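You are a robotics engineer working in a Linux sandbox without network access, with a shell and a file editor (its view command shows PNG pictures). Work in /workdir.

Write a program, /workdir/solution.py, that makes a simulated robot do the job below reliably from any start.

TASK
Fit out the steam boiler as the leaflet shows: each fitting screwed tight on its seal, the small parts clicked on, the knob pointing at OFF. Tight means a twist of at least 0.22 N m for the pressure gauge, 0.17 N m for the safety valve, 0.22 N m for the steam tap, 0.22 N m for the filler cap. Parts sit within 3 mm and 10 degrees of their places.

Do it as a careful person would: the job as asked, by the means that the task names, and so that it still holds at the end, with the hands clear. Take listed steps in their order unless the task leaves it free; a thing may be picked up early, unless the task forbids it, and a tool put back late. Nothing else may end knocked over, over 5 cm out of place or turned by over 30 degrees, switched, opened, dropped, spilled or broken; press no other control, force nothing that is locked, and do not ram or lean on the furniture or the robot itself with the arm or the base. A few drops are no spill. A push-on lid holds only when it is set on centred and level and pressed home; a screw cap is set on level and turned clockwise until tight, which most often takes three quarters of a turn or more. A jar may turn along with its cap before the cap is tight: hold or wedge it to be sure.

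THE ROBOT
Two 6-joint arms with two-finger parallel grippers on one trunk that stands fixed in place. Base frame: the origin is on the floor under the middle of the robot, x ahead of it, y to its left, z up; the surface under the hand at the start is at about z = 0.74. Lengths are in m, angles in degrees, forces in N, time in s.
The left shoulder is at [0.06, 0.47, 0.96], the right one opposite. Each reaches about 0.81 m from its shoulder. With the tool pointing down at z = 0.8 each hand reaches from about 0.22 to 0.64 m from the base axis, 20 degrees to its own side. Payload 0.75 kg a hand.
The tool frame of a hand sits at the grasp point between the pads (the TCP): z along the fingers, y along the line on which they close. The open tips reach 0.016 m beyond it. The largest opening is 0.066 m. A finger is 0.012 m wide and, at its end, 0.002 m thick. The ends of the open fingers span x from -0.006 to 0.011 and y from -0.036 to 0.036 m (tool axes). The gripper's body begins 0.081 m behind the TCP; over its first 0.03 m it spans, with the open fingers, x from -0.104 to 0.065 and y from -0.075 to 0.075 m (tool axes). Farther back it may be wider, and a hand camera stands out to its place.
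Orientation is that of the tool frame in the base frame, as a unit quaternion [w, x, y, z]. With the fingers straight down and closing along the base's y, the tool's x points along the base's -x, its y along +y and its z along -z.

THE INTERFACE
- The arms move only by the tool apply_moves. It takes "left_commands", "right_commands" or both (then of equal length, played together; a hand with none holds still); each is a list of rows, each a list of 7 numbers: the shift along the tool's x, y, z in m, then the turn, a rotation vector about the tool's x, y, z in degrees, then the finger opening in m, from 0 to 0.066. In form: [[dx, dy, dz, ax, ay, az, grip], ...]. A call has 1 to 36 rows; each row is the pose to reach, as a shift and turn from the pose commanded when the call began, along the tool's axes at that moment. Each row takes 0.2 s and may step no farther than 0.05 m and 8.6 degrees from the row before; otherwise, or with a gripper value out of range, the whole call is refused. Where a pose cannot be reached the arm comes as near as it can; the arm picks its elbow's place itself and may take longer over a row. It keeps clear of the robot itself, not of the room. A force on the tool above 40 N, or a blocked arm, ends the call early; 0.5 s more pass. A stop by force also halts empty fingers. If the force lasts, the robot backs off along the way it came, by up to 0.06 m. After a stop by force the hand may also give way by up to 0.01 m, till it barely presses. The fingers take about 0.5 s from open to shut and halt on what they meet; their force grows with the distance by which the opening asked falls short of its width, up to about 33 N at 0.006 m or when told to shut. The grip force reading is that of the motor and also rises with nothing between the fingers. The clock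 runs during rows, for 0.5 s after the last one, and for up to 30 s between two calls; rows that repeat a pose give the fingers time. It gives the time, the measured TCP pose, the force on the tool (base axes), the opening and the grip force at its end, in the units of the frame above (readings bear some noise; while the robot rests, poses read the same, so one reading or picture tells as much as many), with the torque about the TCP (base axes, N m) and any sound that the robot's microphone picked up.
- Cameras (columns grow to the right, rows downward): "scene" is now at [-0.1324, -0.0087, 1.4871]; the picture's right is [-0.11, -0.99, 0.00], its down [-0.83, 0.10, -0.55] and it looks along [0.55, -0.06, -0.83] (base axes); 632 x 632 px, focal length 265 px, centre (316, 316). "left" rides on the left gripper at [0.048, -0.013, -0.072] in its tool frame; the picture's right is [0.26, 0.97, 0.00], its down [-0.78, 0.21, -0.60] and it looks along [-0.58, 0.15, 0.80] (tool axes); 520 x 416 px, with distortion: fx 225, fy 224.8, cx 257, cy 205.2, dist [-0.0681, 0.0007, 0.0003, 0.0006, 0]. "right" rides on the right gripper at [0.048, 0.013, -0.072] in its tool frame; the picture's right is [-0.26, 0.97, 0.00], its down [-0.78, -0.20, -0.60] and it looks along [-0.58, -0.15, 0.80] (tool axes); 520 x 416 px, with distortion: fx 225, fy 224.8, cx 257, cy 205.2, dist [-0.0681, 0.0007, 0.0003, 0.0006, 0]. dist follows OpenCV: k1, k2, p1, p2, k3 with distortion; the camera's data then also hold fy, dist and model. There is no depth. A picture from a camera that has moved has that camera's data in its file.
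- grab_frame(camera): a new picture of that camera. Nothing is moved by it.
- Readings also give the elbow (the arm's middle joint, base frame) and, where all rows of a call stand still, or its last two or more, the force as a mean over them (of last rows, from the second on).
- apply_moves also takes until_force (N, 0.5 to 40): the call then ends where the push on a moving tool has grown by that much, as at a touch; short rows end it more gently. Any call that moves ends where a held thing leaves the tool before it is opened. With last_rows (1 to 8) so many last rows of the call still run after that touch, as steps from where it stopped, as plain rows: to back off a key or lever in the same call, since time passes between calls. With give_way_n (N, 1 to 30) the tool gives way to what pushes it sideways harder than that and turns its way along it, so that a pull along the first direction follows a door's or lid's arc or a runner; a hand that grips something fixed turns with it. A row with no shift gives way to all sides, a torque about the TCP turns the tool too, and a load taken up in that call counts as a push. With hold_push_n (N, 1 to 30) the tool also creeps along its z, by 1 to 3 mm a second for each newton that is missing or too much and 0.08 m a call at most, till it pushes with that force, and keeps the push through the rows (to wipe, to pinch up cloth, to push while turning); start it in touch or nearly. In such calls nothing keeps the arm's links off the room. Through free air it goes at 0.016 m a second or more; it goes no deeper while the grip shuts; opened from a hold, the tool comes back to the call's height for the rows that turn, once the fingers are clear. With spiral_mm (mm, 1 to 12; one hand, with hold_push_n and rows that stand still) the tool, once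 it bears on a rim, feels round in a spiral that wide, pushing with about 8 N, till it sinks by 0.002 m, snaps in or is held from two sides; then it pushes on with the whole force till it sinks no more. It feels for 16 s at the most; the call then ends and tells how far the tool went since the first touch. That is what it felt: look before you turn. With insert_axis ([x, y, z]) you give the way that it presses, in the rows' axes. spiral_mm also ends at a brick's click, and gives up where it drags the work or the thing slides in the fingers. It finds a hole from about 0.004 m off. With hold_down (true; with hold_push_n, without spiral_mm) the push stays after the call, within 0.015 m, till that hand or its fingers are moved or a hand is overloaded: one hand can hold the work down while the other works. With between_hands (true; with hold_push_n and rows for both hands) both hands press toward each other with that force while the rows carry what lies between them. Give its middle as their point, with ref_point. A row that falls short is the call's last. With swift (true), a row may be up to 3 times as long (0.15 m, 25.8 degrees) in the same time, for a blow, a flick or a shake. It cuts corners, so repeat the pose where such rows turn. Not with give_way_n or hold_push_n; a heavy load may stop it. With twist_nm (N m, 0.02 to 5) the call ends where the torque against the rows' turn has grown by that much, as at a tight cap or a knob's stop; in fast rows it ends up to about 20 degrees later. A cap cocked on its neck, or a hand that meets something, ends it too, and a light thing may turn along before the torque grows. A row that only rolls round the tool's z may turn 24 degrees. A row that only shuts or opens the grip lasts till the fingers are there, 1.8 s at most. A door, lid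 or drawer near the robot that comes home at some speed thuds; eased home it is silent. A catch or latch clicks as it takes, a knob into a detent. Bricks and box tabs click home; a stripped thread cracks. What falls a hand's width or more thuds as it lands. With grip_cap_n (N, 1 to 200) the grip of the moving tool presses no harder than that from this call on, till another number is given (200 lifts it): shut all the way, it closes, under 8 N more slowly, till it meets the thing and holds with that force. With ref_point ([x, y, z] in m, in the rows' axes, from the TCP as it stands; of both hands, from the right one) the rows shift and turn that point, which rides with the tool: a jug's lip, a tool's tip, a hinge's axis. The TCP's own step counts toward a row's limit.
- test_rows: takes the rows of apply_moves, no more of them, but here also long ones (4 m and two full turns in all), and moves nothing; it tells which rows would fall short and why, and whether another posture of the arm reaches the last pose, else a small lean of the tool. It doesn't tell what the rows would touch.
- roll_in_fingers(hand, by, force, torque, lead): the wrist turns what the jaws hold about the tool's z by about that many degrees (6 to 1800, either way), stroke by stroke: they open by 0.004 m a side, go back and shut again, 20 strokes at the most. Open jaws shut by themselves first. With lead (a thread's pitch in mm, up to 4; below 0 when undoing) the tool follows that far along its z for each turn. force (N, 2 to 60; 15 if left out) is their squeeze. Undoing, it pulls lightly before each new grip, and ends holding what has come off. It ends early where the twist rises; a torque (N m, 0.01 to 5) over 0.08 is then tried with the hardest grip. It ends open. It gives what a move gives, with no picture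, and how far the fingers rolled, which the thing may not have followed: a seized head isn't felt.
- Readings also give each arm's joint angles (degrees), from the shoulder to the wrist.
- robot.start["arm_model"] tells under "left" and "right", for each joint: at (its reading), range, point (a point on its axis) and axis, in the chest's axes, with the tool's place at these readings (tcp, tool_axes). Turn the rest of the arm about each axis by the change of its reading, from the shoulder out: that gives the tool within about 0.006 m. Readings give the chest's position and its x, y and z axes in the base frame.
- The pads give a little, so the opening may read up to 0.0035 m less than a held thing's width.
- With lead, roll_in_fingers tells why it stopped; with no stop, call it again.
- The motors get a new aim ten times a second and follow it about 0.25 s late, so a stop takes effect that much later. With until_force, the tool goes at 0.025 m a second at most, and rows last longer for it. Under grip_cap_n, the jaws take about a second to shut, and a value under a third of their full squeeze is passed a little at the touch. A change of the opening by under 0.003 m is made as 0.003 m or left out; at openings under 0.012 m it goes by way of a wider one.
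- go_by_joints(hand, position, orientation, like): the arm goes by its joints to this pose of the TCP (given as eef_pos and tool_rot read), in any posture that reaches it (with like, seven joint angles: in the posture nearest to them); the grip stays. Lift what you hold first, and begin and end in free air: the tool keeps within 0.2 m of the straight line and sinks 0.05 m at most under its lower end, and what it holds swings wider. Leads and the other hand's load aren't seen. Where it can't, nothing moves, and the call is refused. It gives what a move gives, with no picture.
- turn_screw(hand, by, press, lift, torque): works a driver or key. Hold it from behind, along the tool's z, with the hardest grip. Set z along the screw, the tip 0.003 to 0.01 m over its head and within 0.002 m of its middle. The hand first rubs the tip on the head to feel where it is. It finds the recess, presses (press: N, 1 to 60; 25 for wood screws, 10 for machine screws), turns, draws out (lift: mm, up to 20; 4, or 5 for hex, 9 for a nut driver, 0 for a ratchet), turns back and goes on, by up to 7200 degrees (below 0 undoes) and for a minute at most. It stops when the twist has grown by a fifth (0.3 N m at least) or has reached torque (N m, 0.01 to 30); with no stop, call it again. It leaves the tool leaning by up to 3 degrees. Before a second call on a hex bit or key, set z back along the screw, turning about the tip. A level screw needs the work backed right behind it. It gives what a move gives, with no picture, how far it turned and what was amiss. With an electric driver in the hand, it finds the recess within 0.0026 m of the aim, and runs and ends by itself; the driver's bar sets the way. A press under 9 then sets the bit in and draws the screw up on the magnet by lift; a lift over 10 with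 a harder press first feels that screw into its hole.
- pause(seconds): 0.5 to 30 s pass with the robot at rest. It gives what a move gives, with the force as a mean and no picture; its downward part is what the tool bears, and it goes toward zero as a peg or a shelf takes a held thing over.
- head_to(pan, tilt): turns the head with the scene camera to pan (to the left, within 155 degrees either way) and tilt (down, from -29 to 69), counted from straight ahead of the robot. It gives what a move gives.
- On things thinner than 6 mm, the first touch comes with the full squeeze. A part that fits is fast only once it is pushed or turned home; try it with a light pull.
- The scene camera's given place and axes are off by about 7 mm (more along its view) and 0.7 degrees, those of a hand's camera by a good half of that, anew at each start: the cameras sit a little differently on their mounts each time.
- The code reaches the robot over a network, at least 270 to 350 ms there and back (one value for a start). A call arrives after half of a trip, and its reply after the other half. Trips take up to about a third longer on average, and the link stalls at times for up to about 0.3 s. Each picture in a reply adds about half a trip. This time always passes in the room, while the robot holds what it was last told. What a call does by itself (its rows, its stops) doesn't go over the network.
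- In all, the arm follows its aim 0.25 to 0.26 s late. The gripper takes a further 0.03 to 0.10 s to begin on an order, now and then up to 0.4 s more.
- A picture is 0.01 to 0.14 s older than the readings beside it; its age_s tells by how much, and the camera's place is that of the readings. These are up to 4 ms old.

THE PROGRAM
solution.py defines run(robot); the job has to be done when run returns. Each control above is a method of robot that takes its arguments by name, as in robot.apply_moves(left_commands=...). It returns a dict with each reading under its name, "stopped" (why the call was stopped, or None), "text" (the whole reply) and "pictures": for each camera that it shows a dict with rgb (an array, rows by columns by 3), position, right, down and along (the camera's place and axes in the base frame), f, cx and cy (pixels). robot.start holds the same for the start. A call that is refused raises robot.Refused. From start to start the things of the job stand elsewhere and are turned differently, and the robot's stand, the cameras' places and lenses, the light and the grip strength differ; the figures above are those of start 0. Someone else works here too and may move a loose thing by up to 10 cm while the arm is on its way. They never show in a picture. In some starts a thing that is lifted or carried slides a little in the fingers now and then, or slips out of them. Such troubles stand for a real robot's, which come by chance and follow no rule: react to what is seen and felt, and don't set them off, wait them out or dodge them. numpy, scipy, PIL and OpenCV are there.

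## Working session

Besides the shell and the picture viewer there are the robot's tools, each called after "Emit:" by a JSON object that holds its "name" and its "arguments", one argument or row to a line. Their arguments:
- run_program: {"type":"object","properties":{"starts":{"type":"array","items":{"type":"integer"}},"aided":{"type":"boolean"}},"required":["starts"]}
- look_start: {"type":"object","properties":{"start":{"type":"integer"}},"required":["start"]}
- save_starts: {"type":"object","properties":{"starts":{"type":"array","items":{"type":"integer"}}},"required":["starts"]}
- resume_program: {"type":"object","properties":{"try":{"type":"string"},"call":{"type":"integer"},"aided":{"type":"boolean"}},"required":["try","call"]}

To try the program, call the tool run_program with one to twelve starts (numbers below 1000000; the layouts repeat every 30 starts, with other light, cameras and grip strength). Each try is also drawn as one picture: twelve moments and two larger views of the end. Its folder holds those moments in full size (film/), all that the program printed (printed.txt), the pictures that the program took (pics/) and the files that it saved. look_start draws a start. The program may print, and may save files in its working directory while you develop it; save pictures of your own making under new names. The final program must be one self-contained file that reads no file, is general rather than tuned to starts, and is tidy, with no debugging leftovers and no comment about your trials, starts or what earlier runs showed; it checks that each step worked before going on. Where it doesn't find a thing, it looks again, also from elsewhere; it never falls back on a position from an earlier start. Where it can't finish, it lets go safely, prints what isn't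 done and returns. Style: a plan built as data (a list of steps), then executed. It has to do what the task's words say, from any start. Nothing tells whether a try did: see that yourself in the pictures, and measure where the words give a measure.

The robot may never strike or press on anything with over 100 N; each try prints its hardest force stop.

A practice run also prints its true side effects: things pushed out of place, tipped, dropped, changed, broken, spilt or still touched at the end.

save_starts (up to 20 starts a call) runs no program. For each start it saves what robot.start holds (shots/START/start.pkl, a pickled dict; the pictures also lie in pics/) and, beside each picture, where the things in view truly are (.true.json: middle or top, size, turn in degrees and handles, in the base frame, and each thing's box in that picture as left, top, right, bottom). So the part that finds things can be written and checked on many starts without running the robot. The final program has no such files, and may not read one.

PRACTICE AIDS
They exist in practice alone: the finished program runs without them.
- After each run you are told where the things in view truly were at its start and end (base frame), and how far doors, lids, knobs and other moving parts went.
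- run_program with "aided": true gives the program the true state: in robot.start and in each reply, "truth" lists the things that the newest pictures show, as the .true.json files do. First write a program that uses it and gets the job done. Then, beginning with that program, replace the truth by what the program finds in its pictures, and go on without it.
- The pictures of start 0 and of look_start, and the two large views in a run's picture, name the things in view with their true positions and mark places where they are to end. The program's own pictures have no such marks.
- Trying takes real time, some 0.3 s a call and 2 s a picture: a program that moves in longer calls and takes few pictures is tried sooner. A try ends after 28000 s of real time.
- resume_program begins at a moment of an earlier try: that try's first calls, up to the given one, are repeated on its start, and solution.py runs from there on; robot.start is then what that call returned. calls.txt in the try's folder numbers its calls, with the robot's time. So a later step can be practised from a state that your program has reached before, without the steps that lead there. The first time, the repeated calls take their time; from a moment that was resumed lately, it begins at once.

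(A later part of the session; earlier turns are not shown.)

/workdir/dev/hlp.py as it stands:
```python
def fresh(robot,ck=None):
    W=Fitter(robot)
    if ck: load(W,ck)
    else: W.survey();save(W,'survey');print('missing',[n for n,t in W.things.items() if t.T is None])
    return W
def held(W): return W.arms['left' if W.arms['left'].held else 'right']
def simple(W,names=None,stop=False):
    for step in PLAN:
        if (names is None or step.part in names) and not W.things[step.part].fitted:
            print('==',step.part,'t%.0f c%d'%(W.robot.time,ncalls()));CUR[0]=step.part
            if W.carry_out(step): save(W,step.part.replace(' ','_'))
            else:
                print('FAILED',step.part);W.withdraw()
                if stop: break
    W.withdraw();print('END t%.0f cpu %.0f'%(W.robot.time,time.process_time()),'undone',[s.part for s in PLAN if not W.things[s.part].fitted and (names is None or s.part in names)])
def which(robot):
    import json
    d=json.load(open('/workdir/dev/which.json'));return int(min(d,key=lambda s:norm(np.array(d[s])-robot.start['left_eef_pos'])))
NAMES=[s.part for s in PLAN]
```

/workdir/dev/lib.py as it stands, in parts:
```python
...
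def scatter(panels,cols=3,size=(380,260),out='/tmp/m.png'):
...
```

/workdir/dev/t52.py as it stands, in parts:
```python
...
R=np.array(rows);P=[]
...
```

View /tmp/m.png

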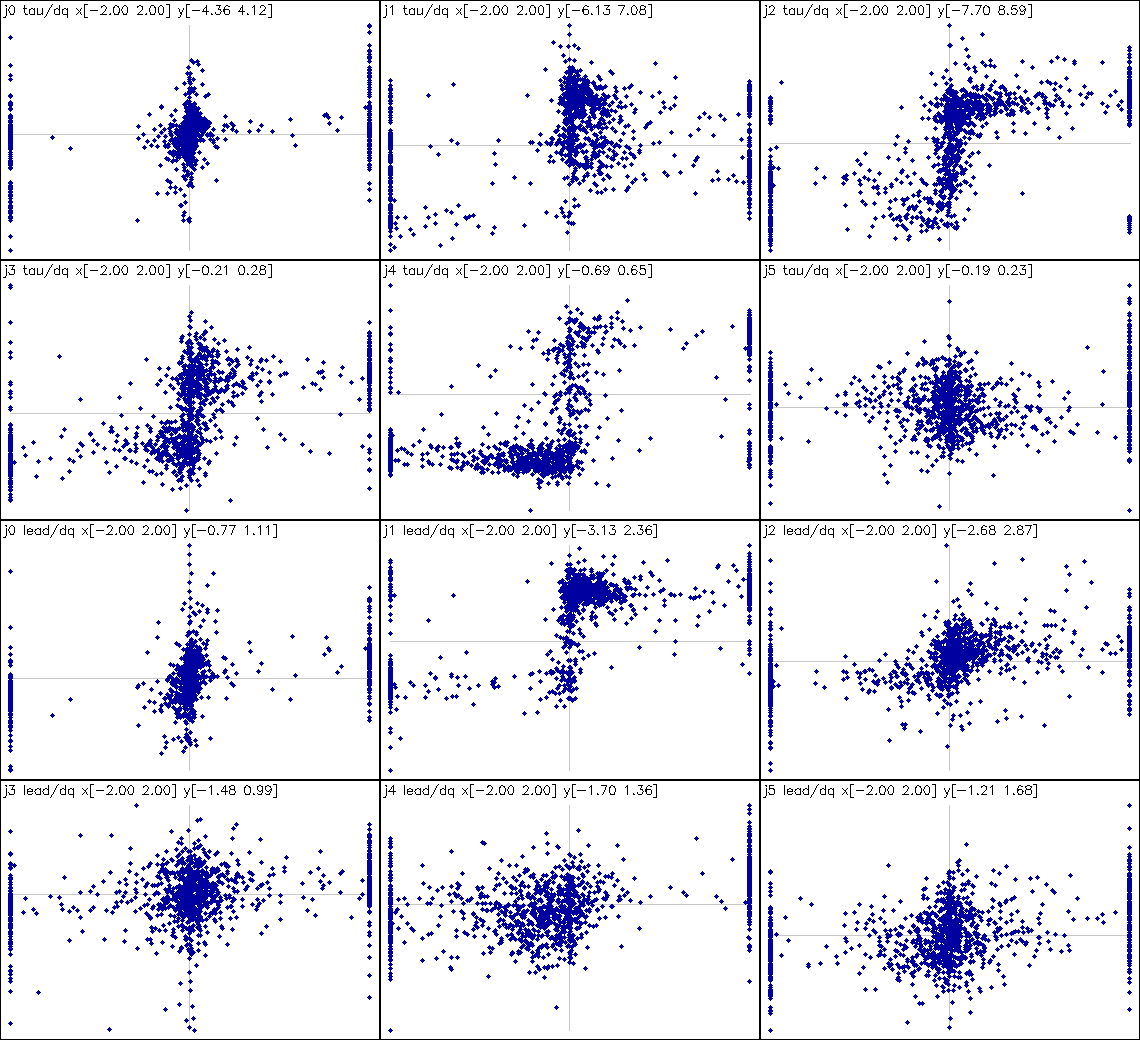

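```bash
cd /workdir && cat >> dev/t52.py <<'E'
P=[('j%d tau/dq'%j,np.clip(R[:,5,j],-1,1),R[:,3,j]) for j in range(3)]+[('j%d lead/tau'%j,R[:,3,j],R[:,0,j]) for j in range(3)]
m=R[:,5,1]>.3;P.append(('sh fr model/tau',R[m,4,1],R[m,3,1]))
m=np.abs(R[:,5,2])>.3;P.append(('el fr model/tau',R[m,4,2],np.abs(R[m,3,2])))
# consecutive differences while stuck
D=np.diff(R,axis=0);m=(np.abs(R[1:,5]).max(1)<1.5)&(np.abs(D[:,6]).max(1)<1.5)
P+=[('j%d dlead/dtau'%j,D[m,3 if j<3 else 2,j],D[m,0,j]) for j in (0,1,2,4)]
for j in range(6):
    x,y=D[m,3 if j<3 else 2,j],D[m,0,j];a=x@y/(x@x);print(j,'K %.0f res %.2f'%(57.3/a,(y-a*x).std()))
scatter(P)
E
python3 dev/t52.py | tail -6
```

```text
0 K 1687 res 0.07
1 K 206 res 0.23
2 K 565 res 0.27
3 K -1159 res 0.19
4 K 329 res 0.27
5 K 58 res 0.24
```

View /tmp/m.png

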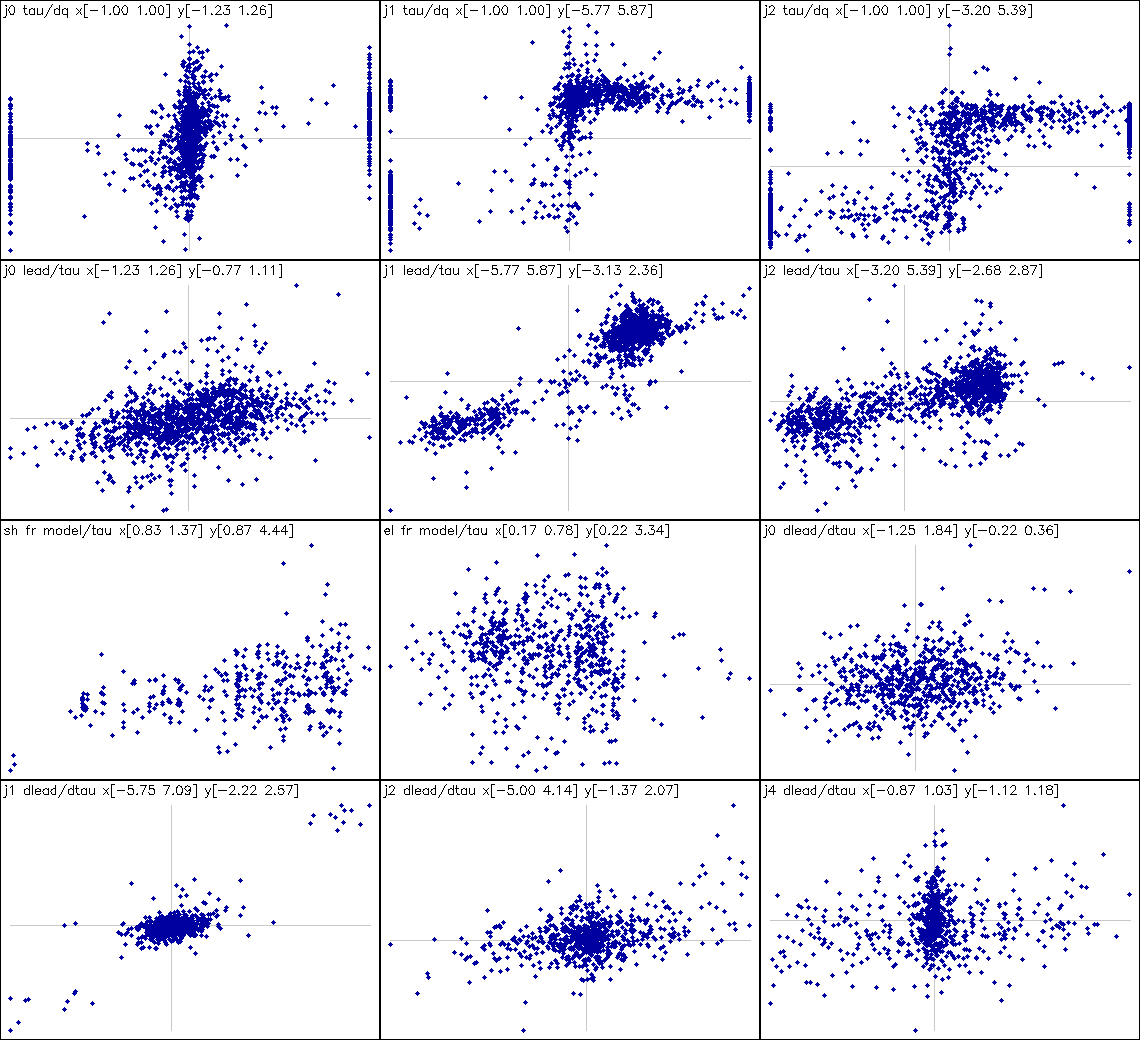

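```bash
cd /workdir && wc -l src/*.py dev/rec.py dev/hlp.py && cat mk.sh && cat src/a_geometry.py src/b_arm.py
```

```text
   108 src/a_geometry.py
   238 src/b_arm.py
   132 src/c_space.py
   131 src/d_solids.py
   210 src/e_vision.py
   174 src/f_things.py
   324 src/g_world.py
   105 src/h_moves.py
   105 src/i_grasps.py
   186 src/j_hands.py
   190 src/k_mates.py
    23 src/l_plan.py
    74 dev/rec.py
    19 dev/hlp.py
  2019 total
#!/bin/bash
# usage: mk.sh experiment.py  -> builds solution.py from src + recorder + experiment
cd /workdir && cat src/[a-y]_*.py dev/rec.py dev/hlp.py dev/$1 > solution.py && python3 -c "import ast;ast.parse(open('solution.py').read())"
import re
from collections import namedtuple
from functools import cached_property

import cv2
import numpy as np
from scipy.spatial import ConvexHull
from scipy.spatial.transform import Rotation

# ---------------------------------------------------------------------------- rigid geometry
# Poses are 4x4 matrices, lengths are in metres and angles in degrees.

MM = 0.001
UP = np.array([0.0, 0.0, 1.0])
norm = np.linalg.norm


def unit(v):
    return np.asarray(v, float) / np.maximum(norm(v, axis=-1, keepdims=True), 1e-12)


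def ramp(value, low, high):
    return np.clip((value - low) / (high - low), 0, 1)


def turn(vector):
    return Rotation.from_rotvec(np.radians(vector)).as_matrix()


def turn_of(R):
    return Rotation.from_matrix(R).as_rotvec(degrees=True)


def pose(p=(0, 0, 0), R=None):
    T = np.eye(4)
    T[:3, 3] = p
    if R is not None:
        T[:3, :3] = R
    return T


def identities(shape):
    return np.tile(np.eye(4), shape + (1, 1))


def rot(axis, angle):
    """The turn about the axis 'x', 'y' or 'z'; an array of angles gives an array of poses."""
    i, j = {'x': (1, 2), 'y': (2, 0), 'z': (0, 1)}[axis]
    T = identities(np.shape(angle))
    T[..., i, i] = T[..., j, j] = np.cos(np.radians(angle))
    T[..., j, i] = np.sin(np.radians(angle))
    T[..., i, j] = -T[..., j, i]
    return T


def shift(x=0.0, y=0.0, z=0.0):
    T = identities(np.broadcast(x, y, z).shape)
    T[..., 0, 3], T[..., 1, 3], T[..., 2, 3] = x, y, z
    return T


def above(T, height):
    return shift(z=height) @ T


def inverse(T):
    return np.linalg.inv(T)


def apply(T, points):
    points = np.asarray(points, float)
    if points.ndim == 1:
        return T[..., :3, :3] @ points + T[..., :3, 3]
    return points @ np.swapaxes(T[..., :3, :3], -1, -2) + T[..., None, :3, 3]


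def nudge(T, x, centre=None):
    """T shifted by x[:3] and turned by x[3:] about a centre, all in the outer frame."""
    x = np.asarray(x, float)
    centre = T[:3, 3] if centre is None else centre
    move = identities(x.shape[:-1])
    move[..., :3, :3] = turn(x[..., 3:6])
    move[..., :3, 3] = centre + x[..., :3] - move[..., :3, :3] @ centre
    return move @ T


def gap(A, B):
    """The nudge that takes pose B to pose A."""
    return np.r_[A[:3, 3] - B[:3, 3], turn_of(A[:3, :3] @ B[:3, :3].T)]


def between(A, B, step=0.006, swing=3.0):
    """Poses along the straight way from A to B, both included."""
    x = gap(B, A)
    count = int(max(norm(x[:3]) / step, norm(x[3:]) / swing)) + 2
    return nudge(A, np.linspace(0, 1, count)[:, None] * x)


def wrap(angle, period=360.0):
    return (angle + period / 2) % period - period / 2


def heading(v):
    return np.degrees(np.arctan2(v[..., 1], v[..., 0]))


def angle_between(a, b):
    return np.degrees(np.arccos(np.clip((unit(a) * unit(b)).sum(-1), -1, 1)))


# ---------------------------------------------------------------------------- the arms
# Joints: waist, shoulder, elbow, forearm roll, wrist pitch, wrist roll.

SIDES = ('left', 'right')
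SIGN = {'left': 1, 'right': -1}
SHOULDER = {side: np.array([0.06, 0.47 * SIGN[side], 0.96]) for side in SIDES}
UPPER_ARM, CRANK, FOREARM, HAND = np.hypot(0.3, 0.06), np.degrees(np.arctan2(0.06, 0.3)), 0.3, 0.2
LOWEST = np.array([-110, -70, 34, -160, 15, -168.0])
HIGHEST = np.array([110, 64, 165, 160, 119, 168.0])
STIFFNESS = np.array([120, 200, 400, 58, 200, 20.0])  # N m per radian
WIDE = 0.066
TIP = np.array([0.0043, 0.0, 0.016])


class Trouble(Exception):
    """A step went otherwise than planned."""


def forward(side, q):
    """The tool pose at joint angles q."""
    q = np.moveaxis(np.asarray(q, float), -1, 0)
    return (shift(*SHOULDER[side]) @ rot('z', q[0]) @ rot('y', q[1]) @ shift(0.06, 0, 0.3) @ rot('y', q[2])
            @ shift(z=FOREARM) @ rot('z', q[3]) @ rot('y', q[4]) @ rot('z', q[5]) @ shift(z=HAND))


def solve(side, T):
    """The joint angles for tool pose T, with the elbow up and the wrist bent down."""
    wrist = T[..., :3, 3] - HAND * T[..., :3, 2] - SHOULDER[side]
    cosine = ((wrist ** 2).sum(-1) - UPPER_ARM ** 2 - FOREARM ** 2) / (2 * UPPER_ARM * FOREARM)
    bend = np.arccos(np.clip(cosine, -1, 1))
    pitch = np.arctan2(norm(wrist[..., :2], axis=-1), wrist[..., 2]) \
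        - np.arctan2(FOREARM * np.sin(bend), UPPER_ARM + FOREARM * np.cos(bend))
    waist, shoulder, elbow = heading(wrist), np.degrees(pitch) - CRANK, np.degrees(bend) + CRANK
    M = rot('y', -shoulder - elbow) @ rot('z', -waist) @ T
    return np.stack([waist, shoulder, elbow, heading(M[..., :2, 2]), angle_between(M[..., :3, 2], UP),
                     heading(M[..., 2, :2] * [-1, 1])], -1)


def slack(q):
    """Degrees left to the nearest working limit of a joint; negative beyond one."""
    return np.minimum(q - LOWEST, HIGHEST - q).min(-1)


def jacobian(side, q, point):
    """How a point on the tool shifts, and the tool turns, for a degree of each joint."""
    T = forward(side, np.vstack([q, q + 0.01 * np.eye(6)])) @ pose(point)
    return np.stack([gap(moved, T[0]) * 100 for moved in T[1:]], 1)


def nominal_mount(side):
    s = SIGN[side]
    axes = np.array([[0.2572 * s, 0.9663, 0], [-0.7755, 0.2064 * s, -0.5966], [-0.5765, 0.1534 * s, 0.8026]])
    return pose([0.048, -0.013 * s, -0.072], Rotation.from_matrix(axes.T).as_matrix())


def servo_model(q):
    """How far each joint sags from its aim, and how far friction makes it trail."""
    _, shoulder, elbow, roll, pitch, _ = np.moveaxis(np.radians(q), -1, 0)
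    sine, cosine = np.sin(shoulder + elbow), np.cos(shoulder + elbow)
    upper, fore, one = 0.06 * np.cos(shoulder) + 0.3 * np.sin(shoulder), 0.3 * sine, np.ones(np.shape(roll))
    hand = HAND * (sine * np.cos(pitch) + cosine * np.sin(pitch) * np.cos(roll))
    sag = [0 * one, 0.03 + 3.83 * upper + 2.31 * fore + 1.71 * hand, -0.35 + 2.43 * fore + 0.19 * hand,
           -2.7 * HAND * sine * np.sin(pitch) * np.sin(roll), 1.2 * hand, 0 * one]
    friction = [0.12 * one, 0.5 + 1.46 * upper + 1.36 * fore + 0.51 * hand, 0.05 + 1.68 * fore - 1.92 * hand,
                0.2 * one, 0.3 * one, 0.25 * one]
    return np.stack(sag, -1), np.stack(friction, -1)


class Arm:
    """One arm: what it was told, what it reads, and where it truly is."""

    def __init__(self, robot, side):
        self.robot, self.side = robot, side
        self.offset = np.zeros(6)
        self.mount, self.stand = nominal_mount(side), np.eye(4)
        self.aim, self.in_step = None, False
        self.lean = np.zeros(6)
        self.grip = WIDE
        self.held = self.grasp = self.in_hand = None
        self.clicks = 0
        self.take_reading(robot.start)

    def take_reading(self, reply):
        w, x, y, z = reply[self.side + '_tool_rot']
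        read = pose(reply[self.side + '_eef_pos'], Rotation.from_quat([x, y, z, w]).as_matrix())
        self.read = solve(self.side, read)
        self.width = reply[self.side + '_gripper_width']
        self.force = np.array(reply[self.side + '_contact_force'])
        self.stop, self.reply = reply['stopped'] or '', reply
        self.clicks += bool(re.search('heard.*(snap|click)', reply['text']))

    def call(self, control, **arguments):
        try:
            self.take_reading(getattr(self.robot, control)(**arguments))
        except self.robot.Refused as refusal:
            raise Trouble(f'the {self.side} arm refused a move: {refusal}') from refusal

    @property
    def cradling(self):
        return self.held is not None and self.grasp.hold.loose

    @property
    def q(self):
        return self.read + self.offset

    @property
    def tool(self):
        return self.tool_at(self.q)

    def tool_at(self, q):
        return self.stand @ forward(self.side, q)

    def joints_for(self, T):
        return solve(self.side, inverse(self.stand) @ T)

    def jump(self, q):
        """Goes by the joints through free air, which also makes the commanded pose known."""
        aim = q - self.offset - servo_model(q)[0]
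        T = forward(self.side, aim)
        x, y, z, w = Rotation.from_matrix(T[:3, :3]).as_quat()
        like = np.insert(aim * [-SIGN[self.side], 1, 1, -SIGN[self.side], 1, -SIGN[self.side]], 2, 0)
        self.call('go_by_joints', hand=self.side, position=T[:3, 3].tolist(), orientation=[w, x, y, z],
                  like=like.tolist())
        self.aim, self.in_step, self.lean = aim, True, np.zeros(6)

    def command(self, aims, pace=1.0, wait=0, **options):
        """Plays a path of commanded joint angles; pace is the share of the top speed."""
        aims = np.vstack([self.aim, aims])
        T = forward(self.side, aims)
        swing = Rotation.from_matrix(np.swapaxes(T[:-1, :3, :3], 1, 2) @ T[1:, :3, :3]).magnitude()
        lengths = np.maximum.reduce([norm(np.diff(T[:, :3, 3], axis=0), axis=1) / 0.042, np.degrees(swing) / 7.6,
                                     np.abs(np.diff(aims, axis=0)).max(1) / 10]) / pace
        clock = np.r_[0, np.cumsum(lengths + 1e-9)]
        ticks = np.linspace(0, clock[-1], int(clock[-1]) + 2)[1:]
        aims = np.stack([np.interp(ticks, clock, joint) for joint in aims.T], 1)
        aims = np.vstack([aims, np.tile(aims[-1], (wait, 1))])
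        while len(aims):
            steps = inverse(forward(self.side, self.aim)) @ forward(self.side, aims[:36])
            turns = turn_of(steps[:, :3, :3])
            count = 1 + int(np.cumprod(norm(np.diff(turns, axis=0), axis=1) < 8.5).sum())
            rows = np.c_[steps[:, :3, 3], turns, np.full(len(steps), self.grip)][:count]
            lead = self.aim - self.read
            self.call('apply_moves', **{self.side + '_commands': rows.tolist()}, **options)
            if self.cradling and 'left the tool' in self.stop:  # a cradled ring rattles between the pads
                row = re.search(r'row (\d+)', self.stop)
                aims, lean = aims[min(int(row[1]) if row else count, len(aims) - 1):], self.lean
                self.jump(self.q)
                self.lean = lean
            elif self.stop or 'out of reach' in self.reply['text']:
                self.aim, self.in_step = self.read + (0 if self.stop else np.clip(lead, -1, 1)), False
                return False
            else:
                self.aim, aims = aims[count - 1], aims[count:]
        return True

    def insist(self, went):
        if not went:
            raise Trouble(f'the {self.side} arm was stopped: {self.stop or "out of reach"}')

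    def follow(self, path, **options):
        """Leads the joints along a path of true angles, allowing for their sag and friction."""
        path = np.vstack([self.q, path])
        leans = [self.lean]
        for step in np.diff(path, axis=0):
            leans.append(np.clip(leans[-1] + step / 0.2, -1, 1))
        path, leans = np.insert(path, 1, path[0], 0), np.insert(leans, 1, leans[1], 0)
        sag, friction = servo_model(path)
        aims = path - self.offset - sag + 0.85 * friction * leans
        aims += (self.aim - aims[0]) * np.exp(-norm(path - path[0], axis=1, keepdims=True) / 40)
        self.lean = leans[-1]
        return self.command(aims[1:], **options)

    def slide(self, T, **options):
        """Moves the tool along a straight line."""
        path = self.joints_for(between(self.tool, T)[1:])
        if slack(path).min() < -5:
            raise Trouble('the arm cannot reach that far')
        return self.follow(path, **options)

    def bear(self, T, point, force):
        """Aims at T, and beyond it by as much as makes a point on the tool push straight down with this force."""
        q = self.joints_for(T)
        sag, friction = servo_model(q)
        torques = np.degrees(jacobian(self.side, self.q, point)[:3]).T @ (-UP * force)
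        lead = np.degrees(torques / STIFFNESS) + 0.85 * friction * np.eye(6)[1]
        return self.command([q - self.offset - sag + lead], pace=0.15)

    def relax(self):
        """Makes the arm carry just its own weight where it is."""
        self.lean = np.zeros(6)
        self.command([self.read - servo_model(self.q)[0]], pace=0.3)

    def step_down(self, error, drop, point):
        """Sinks by a small step, which keeps the sticking shoulder sliding one way, and takes out most of
        what a point on the tool is off sideways."""
        aim = self.tool_at(self.aim)
        step = error * [0.6, 0.6, 0, 0.4, 0.4, 0.4] - drop * np.eye(6)[2]
        aim = self.joints_for(nudge(aim, step, apply(aim, point)))
        if drop > 0 and aim[1] > self.aim[1]:
            sag, friction = servo_model(self.q)
            aim[1] += max(0, (self.read - sag + 0.85 * friction - self.aim)[1])
            self.lean[1] = 1
        self.insist(self.command([aim]))

    def error(self, T, point):
        return gap(T @ pose(point), self.tool @ pose(point))

    def home_in(self, T, point, across=0.6 * MM, tries=10):
        """Comes down on T till a point on the tool is no farther off sideways than that."""
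        for _ in range(tries):
            error = self.error(T, point)
            if error[2] > -1.0 * MM and norm(error[:2]) < across:
                return True
            self.step_down(error, np.clip(-0.65 * error[2], 0, (6 if error[2] < -0.012 else 3.5) * MM), point)
        return False

    def sink(self, T, point, patience=3):
        """Sinks toward T till it is there or bears lightly on something; returns the height left."""
        heights = [-self.error(T, point)[2]]
        while heights[-1] > 0.5 * MM and (len(heights) <= patience or heights[-1 - patience] - heights[-1] > 1.5 * MM):
            self.step_down(self.error(T, point), 2.5 * MM, point)
            heights.append(-self.error(T, point)[2])
        return heights[-1]

    def push(self, T, point, hardest=27):
        """Pushes down ever harder, till there is a click or it bears firmly at T; returns the height left."""
        force, left, clicks = 3, -self.error(T, point)[2], self.clicks
        while force <= hardest and self.clicks == clicks:
            went = self.bear(above(T, left - 0.002), point, force)
            before, left = left, -self.error(T, point)[2]
            self.report_press(force, T, point)
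            if not went or left < -2.5 * MM or left < 0.7 * MM and before - left < 0.3 * MM and force >= 21:
                break
            force += 3 * (before - left < 2.5 * MM)
        self.relax()
        return left
```

```bash
cd /workdir && cat src/c_space.py src/d_solids.py
```

```text
# ---------------------------------------------------------------------------- free space

TABLE = 0.74


class Bulk:
    """A box or an upright cylinder in its own frame, for keeping clear of."""

    def __init__(self, T, half, round_=False):
        self.T, self.half, self.round = T, np.asarray(half, float), round_
        self.back, self.radius = inverse(T), norm(half)

    def moved(self, T):
        return Bulk(T @ self.T, self.half, self.round)

    def distance(self, points):
        d = np.abs(points @ self.back[:3, :3].T + self.back[:3, 3])
        if self.round:
            d = np.stack([np.hypot(d[..., 0], d[..., 1]), d[..., 2]], -1)
        d -= self.half[-d.shape[-1]:]
        return norm(np.maximum(d, 0), axis=-1) + np.minimum(d.max(-1), 0)

    def surface(self):
        """Points spread over the outside."""
        heights = np.linspace(-1, 1, int(self.half[2] / 0.006) + 2)
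        angles = np.radians(np.arange(0, 360, 30))
        ring = np.c_[np.cos(angles), np.sin(angles)] if self.round else \
            np.array([(1, 1), (1, -1), (-1, 1), (-1, -1)])
        return apply(self.T, np.array([[x, y, z] for z in heights for x, y in ring]) * self.half)


def post(radius, low, high, at=(0, 0)):
    """A cylinder from sizes in mm."""
    return Bulk(shift(at[0] * MM, at[1] * MM, (low + high) / 2 * MM),
                np.array([radius, radius, (high - low) / 2]) * MM, True)


def slab(x, y, z):
    """A box from its spans in mm."""
    spans = np.array([x, y, z]) * MM
    return Bulk(pose(spans.mean(1)), np.diff(spans)[:, 0] / 2)


def finger_section(z):
    """The spans of a finger at z along the tool: across it, and outward from the half opening (mm)."""
    return [np.interp(z, [-55, 16], ends) for ends in ((-26.4, -0.65), (23.35, 9.17), (7.13, 0), (32.9, 1.93))]


def gripper_balls():
    """Balls (x, y, z, radius in mm) that cover one finger, and those that cover the rest of the hand."""
    finger = []
    for z in (16, 11, 5, -2, -10, -19, -29, -40, -52, -66):
        low, high, inner, outer = finger_section(z)
        high = 29 if z < -45 else high
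        finger += [(x, y, z, (16 - z) * 0.04) for x in np.linspace(low, high, 3)
                   for y in ((inner, outer) if z > -15 else (inner, (inner + outer) / 2, outer))]
    body = [(x, y, -97, 19) for x in (-16, 16) for y in np.linspace(-62, 62, 7)]
    body += [(55, y, -88, 18) for y in (-14, 14)] + [(38, 0, -97, 16)]
    body += [(x, y, z, 14) for x, z in ((-96, -110), (-78, -119), (-50, -118)) for y in (-10, 10)]
    body += [(x, y, z, 5) for x, z in ((-100, -96), (-83, -104), (-65, -112), (-109, -116)) for y in (-20, -7, 7, 20)]
    body += [(0, 0, z, 48) for z in (-145, -180, -215)]
    return np.array(finger) * MM, np.array(body) * MM


FINGER_BALLS, BODY_BALLS = gripper_balls()


def hand_balls(width):
    finger = FINGER_BALLS + [0, width / 2, 0, 0]
    return np.vstack([finger, finger * [1, -1, 1, 1], BODY_BALLS])


def clearance(tools, balls, bulks, enough=0.03):
    """For each tool pose, the least gap between the balls that ride on it and the table or a bulk."""
    tools = tools.reshape(-1, 4, 4)
    points = apply(tools, balls[:, :3])
    points[..., 2] += 2.5 * MM * (balls[:, 2] > 0.004)  # fingertips may come right down on what is below them
    gaps = np.minimum((points[..., 2] - TABLE - balls[:, 3]).min(1), enough)
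    coarse = apply(tools, np.array([(0, 0, -0.02), (0, 0, -0.13)]))
    reach = [np.max((norm(balls[:, :3] - (0, 0, z), axis=1) + balls[:, 3])[part], initial=0) + enough
             for z, part in ((-0.02, balls[:, 2] > -0.06), (-0.13, balls[:, 2] <= -0.06))]
    for bulk in bulks:
        near = (bulk.distance(coarse) < reach).any(1) & (gaps > -0.004)
        if near.any():
            gaps[near] = np.minimum(gaps[near], (bulk.distance(points[near]) - balls[:, 3]).min(1))
    return gaps


def joint_line(a, b):
    count = int(np.max(np.abs(b - a) * [1, 1, 0.8, 0.3, 0.35, 0.2]) / 1.5) + 2
    return np.linspace(a, b, count)


def lifted(arm, q, height):
    """The joint angles that put the tool that much higher, and nearer to the shoulder if need be."""
    T = arm.tool_at(q)
    inward = unit((SHOULDER[arm.side] - T[:3, 3]) * [1, 1, 0])
    options = arm.joints_for(np.array([pose(UP * height + inward * d) @ T for d in np.arange(0, 0.16, 0.005)]))
    return next((option for option in options if slack(option) > -4), q)


def route(arm, start, goal, balls, bulks, margin=0.025):
    """A joint path that keeps a margin, less only where it leaves its start and nears its goal."""
    ends = arm.tool_at(np.array([start, goal]))
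    end_gaps = clearance(ends, balls, bulks)

    def line_is_free(a, b):
        T = arm.tool_at(joint_line(a, b))
        wanted = [gap_ - 0.002 + 0.2 * norm(T[:, :3, 3] - end[:3, 3], axis=1) for gap_, end in zip(end_gaps, ends)]
        return np.all(clearance(T, balls, bulks) >= np.minimum(margin, np.minimum(*wanted)))

    heights = (0, 0.04, 0.08, 0.13, 0.19, 0.26)
    leaving, nearing = ([q if h == 0 else lifted(arm, q, h) for h in heights] for q in (start, goal))
    ways = [[start, leaving[i], nearing[j], goal] for i in range(6) for j in range(6)]
    ways.sort(key=lambda way: sum(len(joint_line(a, b)) for a, b in zip(way, way[1:])))
    rng = np.random.default_rng(0)
    for _ in range(40):
        via = (start + goal) / 2 + rng.normal(size=6) * [20, 12, 15, 20, 15, 20] + [0, -25, 10, 0, 0, 0]
        ways.append([start, leaving[rng.integers(4)], np.clip(via, LOWEST, HIGHEST), nearing[rng.integers(4)], goal])
    checked = {}
    for way in ways:
        for a, b in zip(way, way[1:]):
            key = a.tobytes() + b.tobytes()
            if key not in checked:
                checked[key] = line_is_free(a, b)
            if not checked[key]:
                break
        else:
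            return np.vstack([start] + [joint_line(a, b)[1:] for a, b in zip(way, way[1:])])
    return None


# ---------------------------------------------------------------------------- shapes, as cameras see them

RED, GREEN, BLUE, BRASS, STEEL, GREY, BLACK, WHITE, WOOD, VAGUE, HOLE, NOTHING = range(12)


class Solid:
    """A convex body of one material, lofted through rings of corner points."""

    def __init__(self, rings, material):
        a = np.asarray(rings, float)
        b = np.roll(a, -1, 1)
        count, sides = a.shape[:2]
        self.material, self.rings, self.corners = material, a, a.reshape(-1, 3)
        self.centre = self.corners.mean(0)
        self.radius = norm(self.corners - self.centre, axis=1).max()
        caps = [np.cross(a[i], b[i]).sum(0) for i in (0, -1)]
        normals = unit(np.vstack([np.cross(b[1:] - a[:-1], a[1:] - b[:-1]).reshape(-1, 3), caps]))
        on_face = np.vstack([((a[1:] + b[:-1]) / 2).reshape(-1, 3), a[0, 0], a[-1, 0]])
        self.normals = normals * np.sign(((on_face - self.centre) * normals).sum(1))[:, None]
        self.offsets = (self.normals * on_face).sum(1)
        walls = np.arange((count - 1) * sides).reshape(count - 1, sides)
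        bands = np.vstack([np.full(sides, walls.size), walls, np.full(sides, walls.size + 1)])
        self.start = np.vstack([a.reshape(-1, 3), a[:-1].reshape(-1, 3)])
        self.end = np.vstack([b.reshape(-1, 3), a[1:].reshape(-1, 3)])
        self.faces = np.c_[np.r_[bands[:-1].ravel(), walls.ravel()],
                           np.r_[bands[1:].ravel(), np.roll(walls, 1, 1).ravel()]]

    def moved(self, T):
        return Solid(apply(T, self.rings), self.material)

    def hit(self, eye, rays):
        """Distance along each unit ray to this solid, infinite where the ray misses it."""
        slope = rays @ self.normals.T + 1e-12
        t = (self.offsets - self.normals @ eye) / slope
        enter = np.where(slope < 0, t, -np.inf).max(1)
        leave = np.where(slope > 0, t, np.inf).min(1)
        return np.where((enter < leave) & (enter > 0), enter, np.inf)

    def outline(self, eye):
        """Start, end and outward direction of the edges that bound this solid as seen from the eye."""
        front = self.normals @ eye > self.offsets
        edges = front[self.faces[:, 0]] != front[self.faces[:, 1]]
        return self.start[edges], self.end[edges], self.normals[self.faces[edges]].sum(1)


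def lathe(material, profile, at=(0, 0), sides=24, phase=0.0, frame=None):
    """A turned solid from (radius, height) pairs in mm; with few sides, a prism."""
    angles = np.radians(phase + np.arange(sides) * 360 / sides)
    grow = 1 + 3.3 / sides ** 2 if sides > 10 else 1.0
    rings = np.array([np.c_[at[0] + r * grow * np.cos(angles), at[1] + r * grow * np.sin(angles),
                            np.full(sides, z)] for r, z in profile]) * MM
    return Solid(rings if frame is None else apply(frame, rings), material)


def drum(material, radius, low, high, chamfer=0.0, **placing):
    top = [(radius, high - chamfer), (radius - chamfer, high)] if chamfer else [(radius, high)]
    return lathe(material, [(radius, low)] + top, **placing)


def loft(material, *sections):
    """A solid through rectangles, each given as (x span, y span, height) in mm."""
    return Solid(np.array([[(x[0], y[0], z), (x[1], y[0], z), (x[1], y[1], z), (x[0], y[1], z)]
                           for x, y, z in sections]) * MM, material)


def block(material, x, y, z):
    return loft(material, (x, y, z[0]), (x, y, z[1]))


def ring(material, inner, outer, height, pieces=18):
    """The pieces of a flat ring, from sizes in mm."""
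    angles = np.linspace(0, 2 * np.pi, pieces + 1)
    spokes = np.c_[np.cos(angles), np.sin(angles), 0 * angles] * (1 + 3.3 / pieces ** 2)
    return [Solid((np.array([inner * a, outer * a, outer * b, inner * b]) + [[[0, 0, 0]], [[0, 0, height]]]) * MM,
                  material) for a, b in zip(spokes, spokes[1:])]


def within_cone(centres, radii, rays):
    """Which balls each ray from the origin passes through: one row for a ball."""
    along = np.maximum(centres @ rays.T, 0)
    return (centres ** 2).sum(-1)[..., None] - along ** 2 < np.square(radii)[..., None]


class Shape:
    """Solids that move as one."""

    def __init__(self, *solids):
        self.solids = solids
        self.centres = np.array([solid.centre for solid in solids])
        self.radii = np.array([solid.radius for solid in solids])
        self.corners = np.vstack([solid.corners for solid in solids])
        self.centre = (self.corners.min(0) + self.corners.max(0)) / 2
        self.radius = norm(self.corners - self.centre, axis=1).max()

    @cached_property
    def skin(self):
        """Points spread evenly over the open faces, with their normals and materials; the length
        of a normal is the point's weight, which makes small patches of a colour count for more."""
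        rng, samples = np.random.default_rng(0), []
        hulls = [ConvexHull(solid.corners) for solid in self.solids]
        density = 300 / sum(hull.area for hull in hulls)
        for solid, hull in zip(self.solids, hulls):
            a, b, c = np.moveaxis(solid.corners[hull.simplices], 1, 0)
            areas = np.cumsum(norm(np.cross(b - a, c - a), axis=1)) / 2 * density
            faces = np.searchsorted(areas, np.arange(rng.random(), areas[-1]))
            points = np.einsum('nk,nkd->nd', rng.dirichlet([1, 1, 1], len(faces)), solid.corners[hull.simplices[faces]])
            samples.append(np.c_[points, hull.equations[faces, :3], np.full(len(faces), solid.material)])
        samples = np.vstack(samples)
        outside = samples[:, :3] + 0.02 * MM * samples[:, 3:6]
        buried = np.any([(outside @ solid.normals.T < solid.offsets).all(1) for solid in self.solids], 0)
        samples = samples[~buried & (samples[:, 6] < VAGUE)]
        materials = samples[:, 6].astype(int)
        return samples[:, :3], samples[:, 3:6] / np.sqrt(np.bincount(materials)[materials, None] + 3), materials


def cast(bodies, rays):
    """Distance and material of what each ray meets first; bodies are (shape, pose in the camera's frame)."""
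    distance, material = np.full(len(rays), np.inf), np.full(len(rays), NOTHING)
    for shape, T in bodies:
        near = np.flatnonzero(within_cone(apply(T, shape.centre), shape.radius, rays))
        if not len(near):
            continue
        eye, local = -T[:3, 3] @ T[:3, :3], rays[near] @ T[:3, :3]
        for solid, passes in zip(shape.solids, within_cone(shape.centres - eye, shape.radii, local)):
            if passes.any():
                t, which = solid.hit(eye, local[passes]), near[passes]
                closer = t < distance[which]
                distance[which[closer]], material[which[closer]] = t[closer], solid.material
    return distance, material
```

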